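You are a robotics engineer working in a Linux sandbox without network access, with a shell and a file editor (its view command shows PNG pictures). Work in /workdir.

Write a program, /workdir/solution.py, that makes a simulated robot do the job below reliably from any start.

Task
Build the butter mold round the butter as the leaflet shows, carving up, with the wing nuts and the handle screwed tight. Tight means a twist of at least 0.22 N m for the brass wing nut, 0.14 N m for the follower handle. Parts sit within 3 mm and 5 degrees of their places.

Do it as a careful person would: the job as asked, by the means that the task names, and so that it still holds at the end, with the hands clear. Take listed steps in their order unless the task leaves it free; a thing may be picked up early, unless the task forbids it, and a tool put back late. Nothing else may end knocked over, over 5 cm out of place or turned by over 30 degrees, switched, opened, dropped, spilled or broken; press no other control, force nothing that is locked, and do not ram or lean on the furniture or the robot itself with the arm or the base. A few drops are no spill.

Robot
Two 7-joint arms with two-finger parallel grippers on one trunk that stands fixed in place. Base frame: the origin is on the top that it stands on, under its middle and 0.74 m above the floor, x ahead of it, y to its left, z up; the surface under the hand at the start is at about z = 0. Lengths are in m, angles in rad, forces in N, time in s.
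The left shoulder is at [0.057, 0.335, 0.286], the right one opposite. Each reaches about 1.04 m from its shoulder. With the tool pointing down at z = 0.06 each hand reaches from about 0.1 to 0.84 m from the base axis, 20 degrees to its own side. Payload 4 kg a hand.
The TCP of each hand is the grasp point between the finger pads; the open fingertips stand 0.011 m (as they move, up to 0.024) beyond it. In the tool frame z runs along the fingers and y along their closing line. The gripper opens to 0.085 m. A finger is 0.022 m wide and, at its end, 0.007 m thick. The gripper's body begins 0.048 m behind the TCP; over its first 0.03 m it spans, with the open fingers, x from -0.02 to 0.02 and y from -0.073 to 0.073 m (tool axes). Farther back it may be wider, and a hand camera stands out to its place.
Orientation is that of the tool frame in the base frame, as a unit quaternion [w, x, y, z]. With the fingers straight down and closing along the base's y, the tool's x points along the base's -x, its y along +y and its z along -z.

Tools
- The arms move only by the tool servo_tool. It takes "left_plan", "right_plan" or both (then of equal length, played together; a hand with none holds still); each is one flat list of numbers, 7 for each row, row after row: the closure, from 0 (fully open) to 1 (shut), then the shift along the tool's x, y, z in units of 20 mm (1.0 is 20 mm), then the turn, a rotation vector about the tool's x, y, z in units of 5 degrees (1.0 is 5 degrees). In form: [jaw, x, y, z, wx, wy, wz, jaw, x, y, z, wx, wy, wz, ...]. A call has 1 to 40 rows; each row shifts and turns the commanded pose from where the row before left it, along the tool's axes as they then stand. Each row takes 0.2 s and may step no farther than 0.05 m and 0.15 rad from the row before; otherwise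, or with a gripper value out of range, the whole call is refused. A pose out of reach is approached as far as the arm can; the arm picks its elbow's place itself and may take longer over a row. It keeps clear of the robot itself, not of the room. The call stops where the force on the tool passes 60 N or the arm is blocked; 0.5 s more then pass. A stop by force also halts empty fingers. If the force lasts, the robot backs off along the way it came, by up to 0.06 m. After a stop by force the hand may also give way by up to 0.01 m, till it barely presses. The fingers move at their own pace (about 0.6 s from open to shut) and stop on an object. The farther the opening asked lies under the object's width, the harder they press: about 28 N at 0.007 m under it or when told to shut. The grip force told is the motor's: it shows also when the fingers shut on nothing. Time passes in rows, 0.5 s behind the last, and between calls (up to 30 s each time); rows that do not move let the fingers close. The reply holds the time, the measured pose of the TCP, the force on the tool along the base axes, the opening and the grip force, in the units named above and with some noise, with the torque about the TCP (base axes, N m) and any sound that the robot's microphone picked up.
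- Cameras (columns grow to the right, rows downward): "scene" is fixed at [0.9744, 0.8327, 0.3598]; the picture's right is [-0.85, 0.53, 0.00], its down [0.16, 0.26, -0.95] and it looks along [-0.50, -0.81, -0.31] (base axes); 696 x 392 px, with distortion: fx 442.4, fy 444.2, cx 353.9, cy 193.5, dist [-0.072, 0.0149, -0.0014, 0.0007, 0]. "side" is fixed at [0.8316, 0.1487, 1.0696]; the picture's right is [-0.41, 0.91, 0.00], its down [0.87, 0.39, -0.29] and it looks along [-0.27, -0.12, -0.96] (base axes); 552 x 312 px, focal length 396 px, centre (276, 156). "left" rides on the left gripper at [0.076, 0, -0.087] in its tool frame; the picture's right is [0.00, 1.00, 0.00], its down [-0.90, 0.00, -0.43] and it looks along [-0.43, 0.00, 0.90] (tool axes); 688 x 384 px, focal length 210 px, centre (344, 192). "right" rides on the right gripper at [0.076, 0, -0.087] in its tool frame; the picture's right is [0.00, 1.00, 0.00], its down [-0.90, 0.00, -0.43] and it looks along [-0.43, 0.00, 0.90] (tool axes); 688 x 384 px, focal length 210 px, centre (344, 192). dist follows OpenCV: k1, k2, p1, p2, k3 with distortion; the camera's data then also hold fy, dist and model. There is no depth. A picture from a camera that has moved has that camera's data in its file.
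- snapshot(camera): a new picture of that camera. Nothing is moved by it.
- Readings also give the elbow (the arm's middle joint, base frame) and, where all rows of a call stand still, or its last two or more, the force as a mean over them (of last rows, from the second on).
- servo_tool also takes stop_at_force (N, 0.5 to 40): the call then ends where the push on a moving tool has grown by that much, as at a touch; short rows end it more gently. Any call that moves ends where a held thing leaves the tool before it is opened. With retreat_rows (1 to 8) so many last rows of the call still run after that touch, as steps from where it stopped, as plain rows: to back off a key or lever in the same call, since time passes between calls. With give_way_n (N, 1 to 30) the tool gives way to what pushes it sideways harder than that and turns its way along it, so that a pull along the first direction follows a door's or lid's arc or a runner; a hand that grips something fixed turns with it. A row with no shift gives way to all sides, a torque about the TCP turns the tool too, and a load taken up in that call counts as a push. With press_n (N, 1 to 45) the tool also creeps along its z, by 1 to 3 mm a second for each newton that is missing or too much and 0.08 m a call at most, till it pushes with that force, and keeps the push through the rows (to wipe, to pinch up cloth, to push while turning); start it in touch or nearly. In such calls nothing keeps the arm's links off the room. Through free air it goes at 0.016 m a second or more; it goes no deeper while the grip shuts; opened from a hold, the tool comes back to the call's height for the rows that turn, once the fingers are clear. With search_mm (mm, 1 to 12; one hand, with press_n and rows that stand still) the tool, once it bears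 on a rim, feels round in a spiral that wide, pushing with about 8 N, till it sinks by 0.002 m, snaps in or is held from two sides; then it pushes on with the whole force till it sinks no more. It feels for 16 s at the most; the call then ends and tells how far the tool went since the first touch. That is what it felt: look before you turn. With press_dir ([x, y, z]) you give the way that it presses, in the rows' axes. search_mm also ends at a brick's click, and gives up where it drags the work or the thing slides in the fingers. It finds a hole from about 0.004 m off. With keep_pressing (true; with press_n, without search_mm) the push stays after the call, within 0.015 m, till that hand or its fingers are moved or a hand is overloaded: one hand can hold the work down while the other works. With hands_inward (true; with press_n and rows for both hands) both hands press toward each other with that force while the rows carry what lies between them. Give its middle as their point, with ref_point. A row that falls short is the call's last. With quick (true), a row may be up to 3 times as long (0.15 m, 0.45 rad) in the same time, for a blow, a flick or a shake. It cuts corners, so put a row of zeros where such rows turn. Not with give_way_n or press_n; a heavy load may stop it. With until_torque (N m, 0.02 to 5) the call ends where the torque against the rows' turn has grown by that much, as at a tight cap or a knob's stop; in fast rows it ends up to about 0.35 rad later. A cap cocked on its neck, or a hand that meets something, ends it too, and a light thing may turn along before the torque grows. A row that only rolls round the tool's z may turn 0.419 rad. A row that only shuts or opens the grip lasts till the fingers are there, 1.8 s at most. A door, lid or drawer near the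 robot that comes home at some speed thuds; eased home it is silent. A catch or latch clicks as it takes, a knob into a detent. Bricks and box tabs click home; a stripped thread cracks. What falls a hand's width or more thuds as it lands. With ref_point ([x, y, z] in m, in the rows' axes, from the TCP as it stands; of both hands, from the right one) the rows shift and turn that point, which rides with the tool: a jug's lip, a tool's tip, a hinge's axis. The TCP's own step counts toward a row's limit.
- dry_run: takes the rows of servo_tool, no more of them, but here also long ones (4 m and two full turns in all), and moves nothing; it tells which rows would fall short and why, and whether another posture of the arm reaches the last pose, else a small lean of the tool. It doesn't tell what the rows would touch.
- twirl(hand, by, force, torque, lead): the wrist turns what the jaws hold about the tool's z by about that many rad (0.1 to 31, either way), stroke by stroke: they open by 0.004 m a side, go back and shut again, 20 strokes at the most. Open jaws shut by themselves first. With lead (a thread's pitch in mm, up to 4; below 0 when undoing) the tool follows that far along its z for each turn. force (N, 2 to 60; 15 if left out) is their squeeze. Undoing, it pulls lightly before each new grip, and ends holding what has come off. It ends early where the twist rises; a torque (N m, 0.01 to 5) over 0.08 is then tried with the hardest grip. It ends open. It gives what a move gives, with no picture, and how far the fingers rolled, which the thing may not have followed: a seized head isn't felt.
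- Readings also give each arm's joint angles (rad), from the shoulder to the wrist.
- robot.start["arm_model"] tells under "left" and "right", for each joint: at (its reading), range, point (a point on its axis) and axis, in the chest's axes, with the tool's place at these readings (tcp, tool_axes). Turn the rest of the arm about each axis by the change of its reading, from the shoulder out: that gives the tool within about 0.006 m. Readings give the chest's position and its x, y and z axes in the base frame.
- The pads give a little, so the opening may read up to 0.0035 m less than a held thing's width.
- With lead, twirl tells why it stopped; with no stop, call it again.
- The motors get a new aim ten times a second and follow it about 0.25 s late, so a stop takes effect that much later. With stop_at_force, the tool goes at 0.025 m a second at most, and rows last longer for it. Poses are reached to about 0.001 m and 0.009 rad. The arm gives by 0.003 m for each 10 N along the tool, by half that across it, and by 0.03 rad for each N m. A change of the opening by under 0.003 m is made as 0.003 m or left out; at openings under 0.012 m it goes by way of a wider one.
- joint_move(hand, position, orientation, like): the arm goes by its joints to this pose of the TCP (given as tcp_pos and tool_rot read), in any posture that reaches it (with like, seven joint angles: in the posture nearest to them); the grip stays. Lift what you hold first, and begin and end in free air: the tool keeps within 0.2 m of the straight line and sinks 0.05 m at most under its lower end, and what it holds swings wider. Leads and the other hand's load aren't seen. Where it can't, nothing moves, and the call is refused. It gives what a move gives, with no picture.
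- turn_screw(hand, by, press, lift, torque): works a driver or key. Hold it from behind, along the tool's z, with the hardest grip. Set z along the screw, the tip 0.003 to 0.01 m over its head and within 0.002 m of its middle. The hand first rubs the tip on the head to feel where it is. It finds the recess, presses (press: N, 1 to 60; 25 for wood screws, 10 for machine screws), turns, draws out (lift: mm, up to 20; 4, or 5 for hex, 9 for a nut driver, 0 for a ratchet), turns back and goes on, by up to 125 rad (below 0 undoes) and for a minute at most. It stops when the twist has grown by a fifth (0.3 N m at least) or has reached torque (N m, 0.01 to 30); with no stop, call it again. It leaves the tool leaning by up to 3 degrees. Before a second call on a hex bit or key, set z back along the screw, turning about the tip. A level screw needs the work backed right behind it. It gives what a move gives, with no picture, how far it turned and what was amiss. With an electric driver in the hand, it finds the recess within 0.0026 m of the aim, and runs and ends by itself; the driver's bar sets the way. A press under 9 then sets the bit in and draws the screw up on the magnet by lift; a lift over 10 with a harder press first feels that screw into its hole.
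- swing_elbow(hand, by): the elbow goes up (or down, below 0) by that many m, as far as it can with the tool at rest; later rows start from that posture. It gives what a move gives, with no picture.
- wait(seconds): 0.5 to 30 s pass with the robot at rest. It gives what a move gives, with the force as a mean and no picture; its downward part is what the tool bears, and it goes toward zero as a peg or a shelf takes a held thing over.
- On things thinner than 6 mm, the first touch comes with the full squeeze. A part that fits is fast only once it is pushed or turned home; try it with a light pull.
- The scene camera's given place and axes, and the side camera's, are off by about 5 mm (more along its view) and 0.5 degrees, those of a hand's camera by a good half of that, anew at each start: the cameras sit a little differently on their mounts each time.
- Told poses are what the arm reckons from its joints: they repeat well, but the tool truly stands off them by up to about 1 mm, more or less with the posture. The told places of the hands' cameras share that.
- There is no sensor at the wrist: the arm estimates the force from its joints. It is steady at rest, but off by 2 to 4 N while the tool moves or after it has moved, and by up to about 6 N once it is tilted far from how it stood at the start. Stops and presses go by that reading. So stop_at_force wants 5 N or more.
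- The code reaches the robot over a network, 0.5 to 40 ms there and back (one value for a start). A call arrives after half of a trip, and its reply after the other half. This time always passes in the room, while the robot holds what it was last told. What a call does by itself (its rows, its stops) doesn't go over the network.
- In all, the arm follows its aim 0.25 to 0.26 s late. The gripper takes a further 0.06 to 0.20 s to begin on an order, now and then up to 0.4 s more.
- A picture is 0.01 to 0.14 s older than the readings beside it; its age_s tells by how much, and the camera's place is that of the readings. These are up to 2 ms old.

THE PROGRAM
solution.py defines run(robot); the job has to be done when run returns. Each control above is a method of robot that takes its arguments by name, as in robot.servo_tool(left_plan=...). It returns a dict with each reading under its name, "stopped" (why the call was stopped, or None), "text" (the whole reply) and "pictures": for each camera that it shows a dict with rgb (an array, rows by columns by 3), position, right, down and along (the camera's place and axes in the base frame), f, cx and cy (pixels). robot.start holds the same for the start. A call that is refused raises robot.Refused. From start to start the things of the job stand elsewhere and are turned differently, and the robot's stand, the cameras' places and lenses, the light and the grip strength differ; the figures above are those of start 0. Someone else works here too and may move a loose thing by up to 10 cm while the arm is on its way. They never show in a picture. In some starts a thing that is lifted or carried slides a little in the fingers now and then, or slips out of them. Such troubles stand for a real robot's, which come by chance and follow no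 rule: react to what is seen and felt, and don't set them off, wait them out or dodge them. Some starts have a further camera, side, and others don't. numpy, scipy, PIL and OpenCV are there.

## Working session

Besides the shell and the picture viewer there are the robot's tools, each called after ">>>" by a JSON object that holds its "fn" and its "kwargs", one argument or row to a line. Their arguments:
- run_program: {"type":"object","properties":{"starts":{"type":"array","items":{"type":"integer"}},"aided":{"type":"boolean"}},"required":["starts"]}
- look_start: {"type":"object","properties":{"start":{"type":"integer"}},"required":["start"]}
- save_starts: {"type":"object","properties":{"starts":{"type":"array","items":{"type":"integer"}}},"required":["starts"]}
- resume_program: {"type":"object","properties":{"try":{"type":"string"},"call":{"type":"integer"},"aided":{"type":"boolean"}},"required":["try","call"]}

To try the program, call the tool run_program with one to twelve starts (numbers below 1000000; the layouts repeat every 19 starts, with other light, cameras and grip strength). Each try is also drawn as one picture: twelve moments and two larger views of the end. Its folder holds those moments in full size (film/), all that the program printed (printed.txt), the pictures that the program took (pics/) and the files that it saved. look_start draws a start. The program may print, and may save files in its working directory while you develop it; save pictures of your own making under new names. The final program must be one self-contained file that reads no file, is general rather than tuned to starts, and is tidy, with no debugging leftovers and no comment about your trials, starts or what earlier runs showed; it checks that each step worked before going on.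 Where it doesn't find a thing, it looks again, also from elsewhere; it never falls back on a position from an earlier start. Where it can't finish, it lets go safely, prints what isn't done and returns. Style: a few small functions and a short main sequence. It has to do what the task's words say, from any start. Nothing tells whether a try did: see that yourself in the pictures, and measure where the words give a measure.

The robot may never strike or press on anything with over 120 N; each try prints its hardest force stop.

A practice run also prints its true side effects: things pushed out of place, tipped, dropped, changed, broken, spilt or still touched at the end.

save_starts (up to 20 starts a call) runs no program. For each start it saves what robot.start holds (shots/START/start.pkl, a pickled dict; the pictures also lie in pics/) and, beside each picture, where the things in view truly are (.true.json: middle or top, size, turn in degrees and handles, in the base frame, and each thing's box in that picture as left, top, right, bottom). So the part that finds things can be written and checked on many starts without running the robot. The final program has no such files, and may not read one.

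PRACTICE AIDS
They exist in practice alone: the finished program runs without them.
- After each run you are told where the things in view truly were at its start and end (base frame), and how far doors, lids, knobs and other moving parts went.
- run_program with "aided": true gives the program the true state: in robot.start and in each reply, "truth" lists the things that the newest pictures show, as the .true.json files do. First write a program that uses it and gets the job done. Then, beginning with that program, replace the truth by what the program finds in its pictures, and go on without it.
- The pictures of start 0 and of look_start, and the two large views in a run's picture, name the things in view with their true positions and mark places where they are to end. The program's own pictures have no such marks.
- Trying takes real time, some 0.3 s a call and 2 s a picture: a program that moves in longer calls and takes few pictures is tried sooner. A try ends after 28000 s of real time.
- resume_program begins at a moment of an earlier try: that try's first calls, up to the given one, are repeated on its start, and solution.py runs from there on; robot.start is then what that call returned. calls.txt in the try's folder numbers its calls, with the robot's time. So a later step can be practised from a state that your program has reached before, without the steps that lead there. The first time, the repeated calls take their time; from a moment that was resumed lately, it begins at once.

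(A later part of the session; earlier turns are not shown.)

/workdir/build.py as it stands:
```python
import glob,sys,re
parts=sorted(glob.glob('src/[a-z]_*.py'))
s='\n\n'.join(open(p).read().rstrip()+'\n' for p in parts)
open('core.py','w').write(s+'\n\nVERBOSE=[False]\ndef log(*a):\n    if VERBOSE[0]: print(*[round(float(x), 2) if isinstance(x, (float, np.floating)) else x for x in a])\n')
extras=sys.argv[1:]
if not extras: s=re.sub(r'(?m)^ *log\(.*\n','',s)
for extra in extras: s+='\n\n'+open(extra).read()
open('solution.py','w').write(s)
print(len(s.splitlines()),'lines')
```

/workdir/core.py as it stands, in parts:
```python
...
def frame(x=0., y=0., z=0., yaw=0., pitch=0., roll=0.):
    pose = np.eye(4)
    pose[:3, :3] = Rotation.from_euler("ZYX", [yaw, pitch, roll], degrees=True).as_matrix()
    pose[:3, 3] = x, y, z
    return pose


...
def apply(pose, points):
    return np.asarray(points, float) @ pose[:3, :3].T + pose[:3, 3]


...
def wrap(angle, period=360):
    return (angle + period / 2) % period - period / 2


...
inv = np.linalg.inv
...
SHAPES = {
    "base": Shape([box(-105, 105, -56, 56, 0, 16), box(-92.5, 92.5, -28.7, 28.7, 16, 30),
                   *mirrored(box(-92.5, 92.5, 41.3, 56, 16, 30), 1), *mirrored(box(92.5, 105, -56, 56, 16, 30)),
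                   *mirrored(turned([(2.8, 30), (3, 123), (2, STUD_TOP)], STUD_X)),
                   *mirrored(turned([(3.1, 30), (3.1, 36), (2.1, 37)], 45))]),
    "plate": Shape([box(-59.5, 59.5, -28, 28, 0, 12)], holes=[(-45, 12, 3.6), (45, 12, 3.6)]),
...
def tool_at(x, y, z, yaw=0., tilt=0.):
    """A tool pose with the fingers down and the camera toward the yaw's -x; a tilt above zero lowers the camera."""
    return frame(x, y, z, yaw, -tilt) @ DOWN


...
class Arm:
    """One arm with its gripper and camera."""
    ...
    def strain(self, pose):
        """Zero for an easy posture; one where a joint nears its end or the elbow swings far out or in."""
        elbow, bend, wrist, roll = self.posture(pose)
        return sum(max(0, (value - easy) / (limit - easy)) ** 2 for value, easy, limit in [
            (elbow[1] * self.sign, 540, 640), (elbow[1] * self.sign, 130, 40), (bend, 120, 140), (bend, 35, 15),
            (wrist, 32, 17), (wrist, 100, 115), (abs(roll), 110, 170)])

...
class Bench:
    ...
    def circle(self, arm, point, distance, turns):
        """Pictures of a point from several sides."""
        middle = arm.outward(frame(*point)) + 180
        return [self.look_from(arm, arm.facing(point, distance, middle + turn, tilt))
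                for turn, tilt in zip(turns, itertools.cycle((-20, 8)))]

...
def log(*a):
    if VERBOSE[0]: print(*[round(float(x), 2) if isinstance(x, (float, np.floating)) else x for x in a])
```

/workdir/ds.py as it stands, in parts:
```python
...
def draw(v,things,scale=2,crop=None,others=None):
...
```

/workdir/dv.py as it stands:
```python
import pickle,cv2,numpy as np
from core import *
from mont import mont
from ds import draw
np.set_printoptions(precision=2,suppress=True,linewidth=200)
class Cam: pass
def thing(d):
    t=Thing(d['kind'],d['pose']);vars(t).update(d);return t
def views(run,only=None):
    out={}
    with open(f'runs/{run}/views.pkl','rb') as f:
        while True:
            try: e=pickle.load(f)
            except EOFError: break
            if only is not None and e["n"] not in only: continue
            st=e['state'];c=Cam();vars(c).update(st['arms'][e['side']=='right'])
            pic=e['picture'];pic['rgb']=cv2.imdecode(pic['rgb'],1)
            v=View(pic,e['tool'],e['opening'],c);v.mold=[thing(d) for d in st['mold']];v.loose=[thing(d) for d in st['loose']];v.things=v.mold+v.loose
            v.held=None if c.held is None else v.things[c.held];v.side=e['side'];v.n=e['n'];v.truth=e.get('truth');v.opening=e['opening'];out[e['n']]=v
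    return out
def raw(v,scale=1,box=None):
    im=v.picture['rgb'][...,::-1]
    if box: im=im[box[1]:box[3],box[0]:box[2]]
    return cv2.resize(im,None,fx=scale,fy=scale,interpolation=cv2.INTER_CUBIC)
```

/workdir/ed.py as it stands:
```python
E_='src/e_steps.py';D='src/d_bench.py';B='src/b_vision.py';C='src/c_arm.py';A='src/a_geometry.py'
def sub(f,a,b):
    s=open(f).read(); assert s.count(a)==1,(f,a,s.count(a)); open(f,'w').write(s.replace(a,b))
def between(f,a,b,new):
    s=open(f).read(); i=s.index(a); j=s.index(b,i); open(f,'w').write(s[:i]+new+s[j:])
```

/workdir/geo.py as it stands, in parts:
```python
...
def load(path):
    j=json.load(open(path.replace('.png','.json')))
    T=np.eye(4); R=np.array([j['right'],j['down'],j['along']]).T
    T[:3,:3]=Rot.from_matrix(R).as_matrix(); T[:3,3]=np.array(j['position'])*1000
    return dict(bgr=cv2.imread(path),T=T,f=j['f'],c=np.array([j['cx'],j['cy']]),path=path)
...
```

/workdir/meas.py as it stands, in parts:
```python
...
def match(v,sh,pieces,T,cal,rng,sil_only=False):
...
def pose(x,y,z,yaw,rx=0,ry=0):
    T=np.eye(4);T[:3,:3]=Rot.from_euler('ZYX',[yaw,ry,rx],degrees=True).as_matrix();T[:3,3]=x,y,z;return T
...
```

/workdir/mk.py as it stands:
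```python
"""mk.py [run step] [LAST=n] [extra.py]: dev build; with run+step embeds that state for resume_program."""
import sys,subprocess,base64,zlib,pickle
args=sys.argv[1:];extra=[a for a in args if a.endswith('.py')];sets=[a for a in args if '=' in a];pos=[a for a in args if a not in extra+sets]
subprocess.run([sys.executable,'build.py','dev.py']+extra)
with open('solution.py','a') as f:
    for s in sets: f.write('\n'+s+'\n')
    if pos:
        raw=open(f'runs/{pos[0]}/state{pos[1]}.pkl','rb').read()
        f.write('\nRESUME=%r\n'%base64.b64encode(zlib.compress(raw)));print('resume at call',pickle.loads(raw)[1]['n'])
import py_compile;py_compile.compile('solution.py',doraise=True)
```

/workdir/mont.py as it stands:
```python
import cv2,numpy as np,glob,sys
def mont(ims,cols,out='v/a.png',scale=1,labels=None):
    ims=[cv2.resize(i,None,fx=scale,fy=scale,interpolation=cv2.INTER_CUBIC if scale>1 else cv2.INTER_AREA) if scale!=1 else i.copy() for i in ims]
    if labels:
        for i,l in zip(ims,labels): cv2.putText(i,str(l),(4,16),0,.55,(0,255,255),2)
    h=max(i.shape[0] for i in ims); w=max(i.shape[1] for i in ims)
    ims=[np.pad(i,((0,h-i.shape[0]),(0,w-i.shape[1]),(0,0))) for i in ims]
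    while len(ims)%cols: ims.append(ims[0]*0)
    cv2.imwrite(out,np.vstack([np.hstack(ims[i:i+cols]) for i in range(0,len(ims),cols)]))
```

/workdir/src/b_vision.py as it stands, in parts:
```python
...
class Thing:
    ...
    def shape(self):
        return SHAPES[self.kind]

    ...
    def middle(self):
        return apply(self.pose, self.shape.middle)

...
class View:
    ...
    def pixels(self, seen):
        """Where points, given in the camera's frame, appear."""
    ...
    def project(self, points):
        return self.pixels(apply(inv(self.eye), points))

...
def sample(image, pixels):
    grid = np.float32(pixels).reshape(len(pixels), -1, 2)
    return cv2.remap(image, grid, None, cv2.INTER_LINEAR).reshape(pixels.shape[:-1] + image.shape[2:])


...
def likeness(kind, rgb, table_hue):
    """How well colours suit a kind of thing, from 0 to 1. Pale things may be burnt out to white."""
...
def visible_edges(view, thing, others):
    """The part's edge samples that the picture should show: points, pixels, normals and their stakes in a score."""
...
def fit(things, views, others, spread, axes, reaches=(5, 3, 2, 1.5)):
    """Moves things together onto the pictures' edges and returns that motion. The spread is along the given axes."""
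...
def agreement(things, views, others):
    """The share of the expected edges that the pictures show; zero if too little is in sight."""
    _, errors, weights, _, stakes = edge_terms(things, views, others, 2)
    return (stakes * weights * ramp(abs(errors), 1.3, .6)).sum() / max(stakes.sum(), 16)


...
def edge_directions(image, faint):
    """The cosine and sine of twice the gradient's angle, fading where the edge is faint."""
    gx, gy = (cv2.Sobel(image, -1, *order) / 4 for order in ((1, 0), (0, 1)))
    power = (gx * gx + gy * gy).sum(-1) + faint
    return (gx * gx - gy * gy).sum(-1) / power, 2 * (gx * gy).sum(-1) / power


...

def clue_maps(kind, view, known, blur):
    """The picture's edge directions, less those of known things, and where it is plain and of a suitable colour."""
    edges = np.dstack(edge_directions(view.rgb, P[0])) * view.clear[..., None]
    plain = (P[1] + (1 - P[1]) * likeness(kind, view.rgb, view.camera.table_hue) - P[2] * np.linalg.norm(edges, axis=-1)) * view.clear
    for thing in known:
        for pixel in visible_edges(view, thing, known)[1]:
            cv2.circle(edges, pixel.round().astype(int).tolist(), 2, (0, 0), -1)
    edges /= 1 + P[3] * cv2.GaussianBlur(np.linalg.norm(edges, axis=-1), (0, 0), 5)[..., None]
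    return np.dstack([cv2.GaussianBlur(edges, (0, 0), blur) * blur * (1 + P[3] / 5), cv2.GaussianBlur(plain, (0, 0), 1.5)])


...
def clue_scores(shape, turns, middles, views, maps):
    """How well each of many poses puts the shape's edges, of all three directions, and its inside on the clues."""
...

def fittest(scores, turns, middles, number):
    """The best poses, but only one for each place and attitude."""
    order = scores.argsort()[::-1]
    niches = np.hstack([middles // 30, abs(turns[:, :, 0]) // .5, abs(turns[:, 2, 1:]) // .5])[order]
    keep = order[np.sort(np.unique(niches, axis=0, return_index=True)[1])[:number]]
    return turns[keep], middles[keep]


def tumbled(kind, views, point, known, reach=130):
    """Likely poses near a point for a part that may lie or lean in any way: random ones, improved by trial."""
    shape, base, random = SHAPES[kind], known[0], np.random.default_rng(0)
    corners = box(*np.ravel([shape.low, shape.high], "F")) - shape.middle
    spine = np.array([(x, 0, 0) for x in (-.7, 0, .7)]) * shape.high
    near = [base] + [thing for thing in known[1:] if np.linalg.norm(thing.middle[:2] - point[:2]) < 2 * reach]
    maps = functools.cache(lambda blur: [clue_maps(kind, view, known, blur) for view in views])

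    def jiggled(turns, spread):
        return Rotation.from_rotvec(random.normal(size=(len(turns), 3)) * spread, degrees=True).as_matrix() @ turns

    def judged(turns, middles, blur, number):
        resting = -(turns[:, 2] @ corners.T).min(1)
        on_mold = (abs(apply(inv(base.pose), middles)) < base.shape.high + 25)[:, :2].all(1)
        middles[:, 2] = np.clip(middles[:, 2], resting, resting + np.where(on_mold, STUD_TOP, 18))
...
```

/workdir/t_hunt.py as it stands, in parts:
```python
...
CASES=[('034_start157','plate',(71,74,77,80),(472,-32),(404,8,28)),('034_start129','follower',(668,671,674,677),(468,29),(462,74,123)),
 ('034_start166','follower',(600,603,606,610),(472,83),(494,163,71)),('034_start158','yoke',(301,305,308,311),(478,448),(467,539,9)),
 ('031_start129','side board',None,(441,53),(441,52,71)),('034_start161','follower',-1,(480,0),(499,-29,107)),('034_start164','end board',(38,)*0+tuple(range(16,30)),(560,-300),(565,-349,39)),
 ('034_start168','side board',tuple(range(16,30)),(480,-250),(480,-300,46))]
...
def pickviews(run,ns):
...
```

```bash
cd /workdir; cat > t_h2.py <<'E'
from t_hunt import *
TRUE={0:frame(404,8,28,-10,22),1:frame(462,74,123,76),2:frame(494,163,71,60,-98),3:frame(467,539,9,5,0,90),4:frame(441,52,71,-123),5:frame(499,-29,107,172),6:frame(565,-349,39,93),7:frame(480,-300,46,90)}
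def prep(i):
    run,kind,ns,pt,true=CASES[i];vs=pickviews(run,ns);sh=SHAPES[kind]
    known=[t for t in vs[-1].things if (t.kind!=kind or t in vs[-1].mold and kind=='yoke' or kind.endswith('board') and np.linalg.norm(t.middle-true)>20 and (t.step is None or t in vs[-1].mold)) and t.kind!='handle']
    res=[]
    for y,p,r in itertools.product((0,180) if i!=2 else (0,20,-20,180,200,160),(-7,0,7) if i else (0,-44),(-6,6) if i!=3 else (0,180)):
        T=TRUE[i];s=frame(*T[:3,3],y)@frame(*-T[:3,3])@T@frame(0,0,0,0,p,r)
        t=Thing(kind,s@frame(*-sh.middle));fit([t],vs,known,np.array([30,30,30,8,8,20]),frame(*t.middle),(7,5,3,2,1.5));t.score=agreement([t],vs,known)-.02*np.linalg.norm(t.middle-true);res.append(t)
    t=max(res,key=lambda t:t.score)
    return vs,known,t,pt,kind
if __name__=='__main__':
    cv2.setNumThreads(1)
    with Pool(2) as p: D=p.map(prep,range(8))
    pickle.dump(D,open('/tmp/hunt.pkl','wb'))
    ims=[]
    for vs,known,t,pt,kind in D:
        print(kind,t.middle.round(),round(t.score,2),[round(float(clue_scores(t.shape,t.pose[None,:3,:3],t.middle[None],vs,[clue_maps(kind,v,known,b) for v in vs])[0]),2) for b in (3.5,2,1)])
E
OMP_NUM_THREADS=1 timeout 400 python t_h2.py; cat > /tmp/t.py <<'E'
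from t_h2 import *
D=pickle.load(open('/tmp/hunt.pkl','rb'));ims=[]
for i in (1,2,5):
    vs,known,t,pt,kind=D[i];g=Thing(kind,tumbled(kind,vs,pt,known)[0])
    print(g.middle.round(),[round(float(clue_scores(t.shape,g.pose[None,:3,:3],g.middle[None],vs,[clue_maps(kind,v,known,b) for v in vs])[0]),2) for b in (3.5,2,1)])
    ims+=[draw(v,[t,g],1,None,known)[:300,130:560] for v in vs]
mont(ims,4)
E
OMP_NUM_THREADS=1 timeout 280 python - < /tmp/t.py
```

```text
plate [404.   8.  28.] 0.86 [0.96, 0.86, 0.75]
follower [462.  73. 122.] 0.79 [0.67, 0.63, 0.52]
follower [495. 161.  69.] 0.81 [0.6, 0.54, 0.46]
yoke [467. 539.   9.] 0.75 [0.76, 0.71, 0.63]
side board [440.  52.  70.] 0.78 [0.75, 0.66, 0.54]
follower [499. -29. 107.] 0.71 [0.68, 0.58, 0.47]
end board [ 563. -347.   35.] 0.51 [0.71, 0.63, 0.52]
side board [ 480. -299.   46.] 0.66 [0.87, 0.78, 0.65]
[ 538. -115.   55.] [0.78, 0.7, 0.61]
[466.  44.  96.] [0.8, 0.72, 0.63]
[517. -62.  45.] [0.83, 0.73, 0.62]
```

View /workdir/v/a.png

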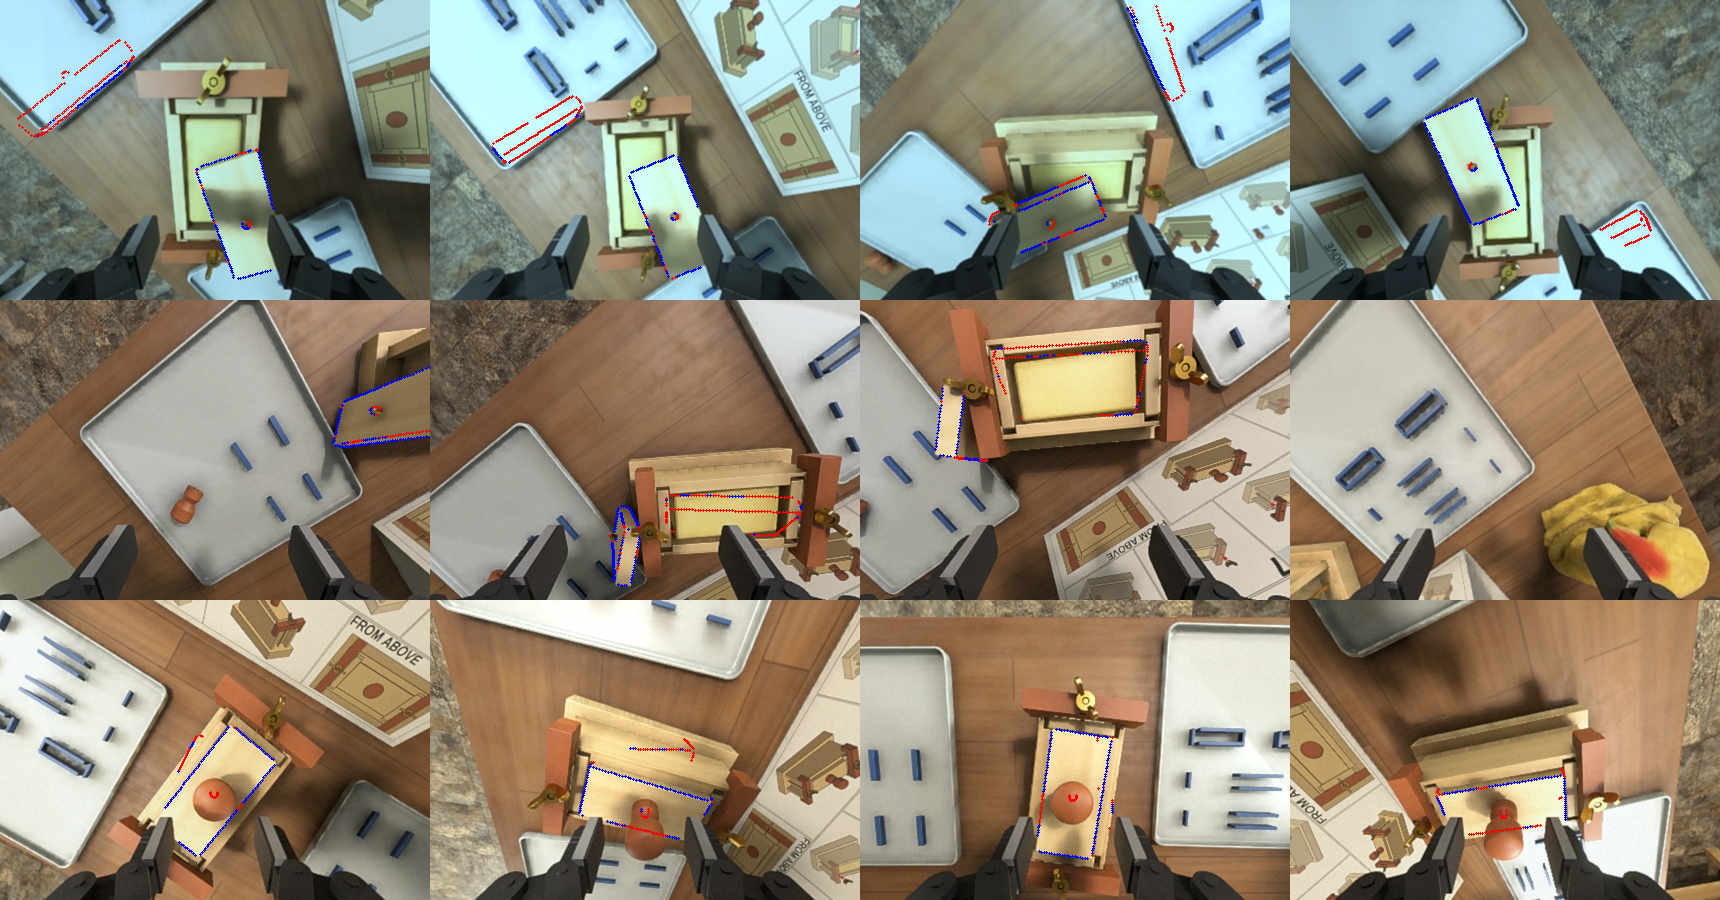

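```bash
cd /workdir; python - <<'E'
from ed import *
between(B,"def clue_maps","def fittest",'''def edge_distances(view, known):
    """For each of twelve directions, how far each pixel is from such an edge that no known thing explains."""
    edges = cv2.Canny(np.uint8(view.rgb), P[0], 2 * P[0]) * np.uint8(view.clear)
    for thing in known:
        for pixel in visible_edges(view, thing, known)[1]:
            cv2.circle(edges, pixel.round().astype(int).tolist(), 2, 0, -1)
    cos2, sin2 = (cv2.GaussianBlur(part, (0, 0), 1) for part in edge_directions(view.rgb, 900))
    directions = np.degrees(np.arctan2(sin2, cos2)) / 2 + 90
    return np.array([cv2.distanceTransform(np.uint8((edges == 0) | (abs(wrap(directions - 15 * k, 180)) > P[1])), cv2.DIST_L2, 3)
                     for k in range(12)])


def clue_maps(kind, view, distances, blur):
    """The support for an edge of each direction; less in clutter, and where the colour does not suit."""
    near = np.exp(-.5 * (distances / blur) ** 2)
    colour = cv2.GaussianBlur(cv2.dilate(np.float32(likeness(kind, view.rgb, view.camera.table_hue)), np.ones((5, 5))), (0, 0), blur)
    return (near - P[2] * near.mean(0)) * (P[3] + (1 - P[3]) * colour) * view.clear + P[4] * (1 - view.clear)


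P = [20, 14, .7, .5, .15, .4]


def clue_scores(shape, turns, middles, views, maps):
    """How well each of many poses puts the shape's edges on the clues."""
    some = np.random.default_rng(0).permutation(len(shape.points))[:60]
    points, tangents, face_a, face_b = (np.float32(a[some].T) for a in (
        shape.points - shape.middle, shape.tangents, shape.face_a, shape.face_b))
    direction = abs(tangents).argmax(0)
    rarity = np.float32(np.bincount(direction)[direction] ** -.5)
    total = 0
    for view, clues in zip(views, maps):
        back = inv(view.eye)
        turn, middle = np.float32(back[:3, :3] @ turns), np.float32(apply(back, middles))[..., None]
        seen, along = turn @ points + middle, turn @ tangents
        front_a, front_b = ((seen * (turn @ faces)).sum(1) < 0 for faces in (face_a, face_b))
        stakes = ((front_a != front_b) + P[5] * (front_a & front_b)) * rarity
        dx, dy = (along[:, i] * seen[:, 2] - seen[:, i] * along[:, 2] for i in (0, 1))
        cols, rows = np.moveaxis(view.pixels(np.moveaxis(seen, 1, 2)) + .5, -1, 0).astype(int)
        index = np.ravel_multi_index((np.rint(np.arctan2(dy, dx) * 12 / np.pi).astype(int), rows, cols), clues.shape, ("wrap", "clip", "clip"))
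        total += (stakes * clues.ravel()[index]).sum(1) / stakes.sum(1).clip(1e-3)
    return total / len(views)


''')
sub(B,"    maps = functools.cache(lambda blur: [clue_maps(kind, view, known, blur) for view in views])","    distances = [edge_distances(view, known) for view in views]\n    maps = functools.lru_cache(1)(lambda blur: [clue_maps(kind, *pair, blur) for pair in zip(views, distances)])")
E
python build.py >/dev/null; python mk.py; cat > t_h3.py <<'E'
from t_h2 import *
D=pickle.load(open('/tmp/hunt.pkl','rb'))
def one(i):
    vs,known,t,pt,kind=D[i];t0=time.process_time();PP=tumbled(kind,vs,pt,known);dt=time.process_time()-t0
    ds=[edge_distances(v,known) for v in vs];G=[Thing(kind,p) for p in PP]
    ok=[np.linalg.norm(g.middle-t.middle)<13 and abs(g.pose[:3,0]@t.pose[:3,0])>.97 for g in G]
    ghost=[g for g in G if np.linalg.norm(g.middle-t.middle)>30][:1] or [t]
    sc=lambda x:' '.join('%.2f'%clue_scores(t.shape,x.pose[None,:3,:3],x.middle[None],vs,[clue_maps(kind,v,d,b) for v,d in zip(vs,ds)])[0] for b in (4,2,1))
    return f'{i} {kind} {dt:.0f}s rank {np.flatnonzero(ok)[:2]} true {sc(t)} ghost {sc(ghost[0])} {ghost[0].middle.round()}'
if __name__=='__main__':
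    cv2.setNumThreads(1)
    if sys.argv[1:]: core.P[:]=eval(sys.argv[1])
    with Pool(2) as p: print(*p.map(one,eval(sys.argv[2]) if sys.argv[2:] else range(8),1),sep='\n')
E
time OMP_NUM_THREADS=1 timeout 400 python t_h3.py
```

```text
1599 lines
0 plate 17s rank [0 1] true 0.48 0.52 0.48 ghost 0.32 0.31 0.29 [394.  48.  42.]
1 follower 20s rank [0 2] true 0.33 0.34 0.29 ghost 0.26 0.25 0.25 [349. -38. 121.]
2 follower 20s rank [] true 0.33 0.37 0.33 ghost 0.32 0.34 0.32 [353.  85.  64.]
3 yoke 20s rank [0 1] true 0.43 0.45 0.40 ghost 0.30 0.29 0.26 [465. 570.  27.]
4 side board 19s rank [4] true 0.40 0.41 0.37 ghost 0.31 0.33 0.31 [336. 107.  88.]
5 follower 19s rank [] true 0.34 0.24 0.13 ghost 0.35 0.35 0.29 [390.   6. 130.]
6 end board 19s rank [ 1 16] true 0.35 0.35 0.27 ghost 0.33 0.32 0.28 [ 681. -278.   45.]
7 side board 19s rank [0 1] true 0.40 0.45 0.39 ghost 0.32 0.32 0.28 [ 511. -261.   90.]
real	1m24.164s
user	2m32.565s
sys	0m10.340s
```

```bash
cd /workdir; python - <<'E'
import glob,re
out=[]
for f in sorted(glob.glob('runs/03[14]*/log.txt')):
    rows=[]
    for l in open(f):
        m=re.match(r'\d+ \d+ +at (\S+) (\S+) (\S+)',l)
        if m: rows.append(tuple(map(float,m.groups())))
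        elif rows and 'STEP' in l: out.append(int(rows[-1][0]));rows=[]
print(sorted(out))
E
grep -h carving runs/03[14]*/log.txt | awk '{printf "%s ",$4}'; cat > /tmp/t.py <<'E'
from dv import *
import glob,re
def ratio(view,thing,dx=0):
    spots=[(x+dx_,y,12) for x in (-23,0,23) for dx_,y in itertools.product((-4.5,4.5),(-4.5,4.5))] if thing.kind=='plate' else [(x+dx,y,z) for x,y,z in itertools.product((-1.5,1.5),(-1.5,1.5),(18,22))]
    spots=np.array(spots);beside=spots*(1,0,0)+np.sign(spots[:,1:2])*(0,15.3,0)+(0,0,12 if thing.kind=='plate' else 16)
    a,b=(sample(view.rgb,view.project(apply(thing.pose,p))) for p in (spots,beside))
    return np.median(a.sum(-1)/b.sum(-1)),np.median(a[:,2]/b[:,2])
R={}
for d in sorted(glob.glob('runs/034*'))+['runs/031_start114','runs/031_start115','runs/031_start116','runs/031_start117']:
    L=[l.split() for l in open(d+'/log.txt') if re.match(r'\d+ \d+ ',l)]
    for kind in ('plate','follower'):
        n=[int(l[0]) for l in L if l[2:4]==['pick',kind]]
        if not n: continue
        V=views(d[5:],range(n[0]-7,n[0]+1));t=min((t for t in V[n[0]].loose if t.kind==kind),key=lambda t:-t.score)
        R.setdefault(kind,[]).append([ratio(v,t) for v in V.values()][-3:])
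        if kind=='follower': R.setdefault('plain',[]).append([ratio(v,t,30) for v in V.values()][-3:])
print()
for k,r in R.items(): r=np.array(r).reshape(-1,2);print(k,np.quantile(r,(0,.1,.5,.9,1),axis=0).T.round(2).tolist())
b=Arm.__new__(Arm);b.sign=1;b.shoulder=np.array([57,335,286])
for xy in [(560,180),(480,300),(600,400),(480,0)]:
  for tilt in (40,-50):
    print(xy,tilt,' '.join('%d:%.1f'%(h,min(9,b.strain(tool_at(*xy,50,h+180*(tilt>0),tilt)))) for h in range(-150,181,30)))
E
python - < /tmp/t.py
```

```text
[1077, 1079, 1080, 1082, 1082, 1083, 1085, 1086, 1087, 1088, 1090, 1090, 1092, 1094, 2201, 2202, 2203, 2205, 2205, 2205, 2205, 2207, 2207, 2207, 2208, 2209, 2211, 2212, 2212, 2213, 2213, 2213, 2214, 2214, 2214, 2215, 2215, 2215, 2215, 2216, 2217, 2218, 2219, 2220, 2221, 2221, 2221, 2221, 2225, 2226]
0.57 0.62 0.62 0.64 0.67 0.63 0.59 0.61 0.62 0.62 0.6 0.61 0.62 0.6 0.62 0.62 0.66 0.63 0.62 0.62 0.59 0.61 
plate [[0.57, 0.62, 0.65, 0.67, 0.73], [0.51, 0.58, 0.64, 0.68, 0.81]]
follower [[0.4, 0.44, 0.49, 0.58, 1.16], [0.22, 0.24, 0.31, 0.4, 1.17]]
plain [[0.93, 0.99, 1.09, 1.19, 1.23], [0.92, 0.98, 1.11, 1.21, 1.25]]
(560, 180) 40 -150:4.5 -120:2.2 -90:1.2 -60:0.1 -30:1.7 0:1.3 30:0.0 60:0.0 90:0.0 120:3.9 150:0.8 180:0.8
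(560, 180) -50 -150:7.5 -120:3.6 -90:2.1 -60:1.8 -30:9.0 0:9.0 30:0.7 60:0.0 90:0.2 120:4.0 150:0.5 180:1.8
(480, 300) 40 -150:2.5 -120:2.5 -90:1.0 -60:0.1 -30:0.0 0:0.0 30:0.0 60:0.0 90:0.5 120:3.5 150:1.4 180:2.9
(480, 300) -50 -150:4.6 -120:4.1 -90:2.2 -60:0.5 -30:0.6 0:1.4 30:0.4 60:0.2 90:1.4 120:5.1 150:3.1 180:3.0
(600, 400) 40 -150:1.3 -120:1.3 -90:0.1 -60:0.0 -30:0.6 0:7.0 30:4.7 60:0.0 90:0.5 120:1.0 150:4.4 180:1.0
(600, 400) -50 -150:0.3 -120:2.8 -90:0.5 -60:0.0 -30:7.7 0:9.0 30:9.0 60:0.7 90:1.0 120:2.2 150:4.0 180:0.4
(480, 0) 40 -150:3.3 -120:3.6 -90:2.6 -60:3.7 -30:7.2 0:0.2 30:0.0 60:0.0 90:1.4 120:1.0 150:1.1 180:6.5
(480, 0) -50 -150:4.4 -120:4.7 -90:3.7 -60:9.0 -30:9.0 0:7.5 30:0.0 60:0.0 90:2.0 120:0.2 150:1.5 180:6.2
```

```bash
cd /workdir && wc src/*.py && cat src/a_geometry.py
```

```text
  172   836  6843 src/a_geometry.py
  480  3163 24998 src/b_vision.py
  195  1000  8772 src/c_arm.py
  181  1003  8657 src/d_bench.py
  497  2758 22407 src/e_steps.py
 1525  8760 71677 total
"""Builds the butter mold round the butter, in the order that its leaflet shows.

Lengths are in mm and angles in degrees; a pose is a 4 x 4 matrix in the robot's base frame.
Parts are found by fitting their edges to the pictures of the hand cameras.
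"""
import collections
import contextlib
import functools
import itertools
import typing

import cv2
import numpy as np
from scipy.spatial import ConvexHull
from scipy.spatial.transform import Rotation


class Trouble(Exception):
    """A step did not work."""


# ---------------------------------------------------------------- poses

def frame(x=0., y=0., z=0., yaw=0., pitch=0., roll=0.):
    pose = np.eye(4)
    pose[:3, :3] = Rotation.from_euler("ZYX", [yaw, pitch, roll], degrees=True).as_matrix()
    pose[:3, 3] = x, y, z
    return pose


def from_twist(twist):
    """The pose for a shift and a rotation vector."""
    pose = frame(*twist[:3])
    pose[:3, :3] = Rotation.from_rotvec(twist[3:], degrees=True).as_matrix()
    return pose


def to_twist(pose):
    return np.r_[pose[:3, 3], Rotation.from_matrix(pose[:3, :3]).as_rotvec(degrees=True)]


def apply(pose, points):
    return np.asarray(points, float) @ pose[:3, :3].T + pose[:3, 3]


def heading(vector):
    return np.degrees(np.arctan2(vector[1], vector[0]))


def wrap(angle, period=360):
    return (angle + period / 2) % period - period / 2


def unit(vectors):
    return vectors / np.maximum(np.linalg.norm(vectors, axis=-1, keepdims=True), 1e-9)


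def angle_between(a, b):
    return np.degrees(np.arccos(np.clip(unit(a) @ unit(b), -1, 1)))


def apart(a, b):
    """The level distance between two poses."""
    return np.linalg.norm(a[:2, 3] - b[:2, 3])


inv = np.linalg.inv


# ---------------------------------------------------------------- shapes

def box(x0, x1, y0, y1, z0, z1):
    return np.array(list(itertools.product((x0, x1), (y0, y1), (z0, z1))), float)


def rounded(corners, radius):
    """A piece grown by that radius all round."""
    ways = unit(np.array([way for way in itertools.product((-1., 0, 1), repeat=3) if any(way)]))
    return (corners[:, None] + radius * ways).reshape(-1, 3)


def turned(profile, x=0.):
    """A piece turned on a lathe, from (radius, height) pairs."""
    angles = np.radians(np.arange(0, 360, 15))
    return np.array([(x + r * np.cos(a), r * np.sin(a), z) for r, z in profile for a in angles])


def mirrored(piece, axis=0):
    return [piece, piece * (1 - 2 * np.eye(3)[axis])]


class Shape:
    """A union of convex pieces, with sample points along its edges."""

    def __init__(self, pieces, holes=(), spacing=2.5):
        hulls = [ConvexHull(piece) for piece in pieces]
        self.pieces = pieces
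        self.solids = [np.unique(hull.equations.round(5), axis=0) for hull in hulls]
        edges = []
        for hull, own in zip(hulls, self.solids):
            samples = np.array(list(self.edge_samples(hull, spacing)))
            for solid in self.solids:
                if solid is not own:
                    samples = samples[depth_outside(solid, samples[:, 0]) > .02]
            edges.append(samples)
        for (x, z, radius), a in itertools.product(holes, np.radians(np.arange(0, 360, 24))):
            out = np.array([np.cos(a), np.sin(a), 0])
            edges.append([[radius * out + (x, 0, z), (-out[1], out[0], 0), (0, 0, 1), -out]])
        self.points, self.tangents, self.face_a, self.face_b = np.concatenate(edges).transpose(1, 0, 2)
        self.core = self.points - 2.5 * unit(self.face_a + self.face_b)
        self.points = self.points - EDGE_ROUNDING * unit(self.face_a + self.face_b)
        self.low, self.high = np.vstack(pieces).min(0), np.vstack(pieces).max(0)
        self.middle = (self.low + self.high) / 2

    @staticmethod
    def edge_samples(hull, spacing):
        """Yields a point, the tangent and the normals of the two faces that meet there."""
        normals = hull.equations[:, :3]
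        for i, corner in np.ndindex(hull.neighbors.shape):
            j = hull.neighbors[i, corner]
            if j > i and normals[i] @ normals[j] < .9999:
                a, b = hull.points[np.delete(hull.simplices[i], corner)]
                count = max(1, int(np.linalg.norm(b - a) / spacing))
                for t in (np.arange(count) + .5) / count:
                    yield a + t * (b - a), unit(b - a), normals[i], normals[j]

    def distance(self, points):
        """How far points lie outside (at least), or inside when below zero."""
        return np.min([depth_outside(solid, points) for solid in self.solids], axis=0)

    def hides(self, eye, points):
        hidden = np.zeros(len(points), bool)
        for solid in self.solids:
            slope = (points - eye) @ solid[:, :3].T
            cut = -(solid[:, :3] @ eye + solid[:, 3] + .35) / np.where(slope == 0, 1e-9, slope)
            hidden |= np.where(slope < 0, cut, 0).max(1) < np.where(slope >= 0, cut, 1).min(1, initial=1)
        return hidden


def depth_outside(solid, points):
    return (points @ solid[:, :3].T + solid[:, 3]).max(1)


def tray(rim):
    return Shape([box(-146, 146, -136, 136, 0, 4), *mirrored(box(146, 150, -132, 132, 0, rim)),
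                  *mirrored(box(-142, 142, 136, 140, 0, rim), 1)], spacing=6)


EDGE_ROUNDING = .25
STUD_X, STUD_TOP, WALL_TOP = 83, 124, 100
WING = [(5.5, 9.5), (7, 3), (10.5, 3.5), (18, 12), (18, 17), (16, 19.6), (13, 20), (11, 18.5)]

# Each part has its origin in the middle of its underside, its length along x and its top toward z.
SHAPES = {
    "base": Shape([box(-105, 105, -56, 56, 0, 16), box(-92.5, 92.5, -28.7, 28.7, 16, 30),
                   *mirrored(box(-92.5, 92.5, 41.3, 56, 16, 30), 1), *mirrored(box(92.5, 105, -56, 56, 16, 30)),
                   *mirrored(turned([(2.8, 30), (3, 123), (2, STUD_TOP)], STUD_X)),
                   *mirrored(turned([(3.1, 30), (3.1, 36), (2.1, 37)], 45))]),
    "plate": Shape([box(-59.5, 59.5, -28, 28, 0, 12)], holes=[(-45, 12, 3.6), (45, 12, 3.6)]),
    "butter": Shape([rounded(box(-52.3, 52.3, -23.3, 23.3, 2.7, 49.3), 3)]),
    "side board": Shape([box(-92, 92, -6, -2, 0, 84), box(-60.2, 60.2, -2, 6, 0, 84),
                         *mirrored(box(73.2, 92, -2, 6, 0, 84))]),
    "end board": Shape([box(-32.3, 32.3, -6, 6, 0, 70)]),
    "yoke": Shape([box(-56, 56, -9, 9, 16, 32), *mirrored(box(42, 56, -9, 9, 0, 16))], holes=[(0, 32, 3.9)]),
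    "wing nut": Shape([turned([(8, 0), (8, 9.5)]),
                       *mirrored(np.array([(x, y, z) for x, z in WING for y in (-2.1, 2.1)]))],
                      holes=[(0, 9.5, 3)], spacing=1.5),
    "follower": Shape([box(-59.5, 59.5, -28, 28, 0, 16), turned([(3.5, 16), (3.5, 25), (2.5, 26)])]),
    "handle": Shape([turned([(13, 0), (13, 12), (10, 21)]),
                     turned([(10, 21), (16, 30), (16, 47), (9, 52), (3, 53)])]),
    "tray": tray(18),
}
```

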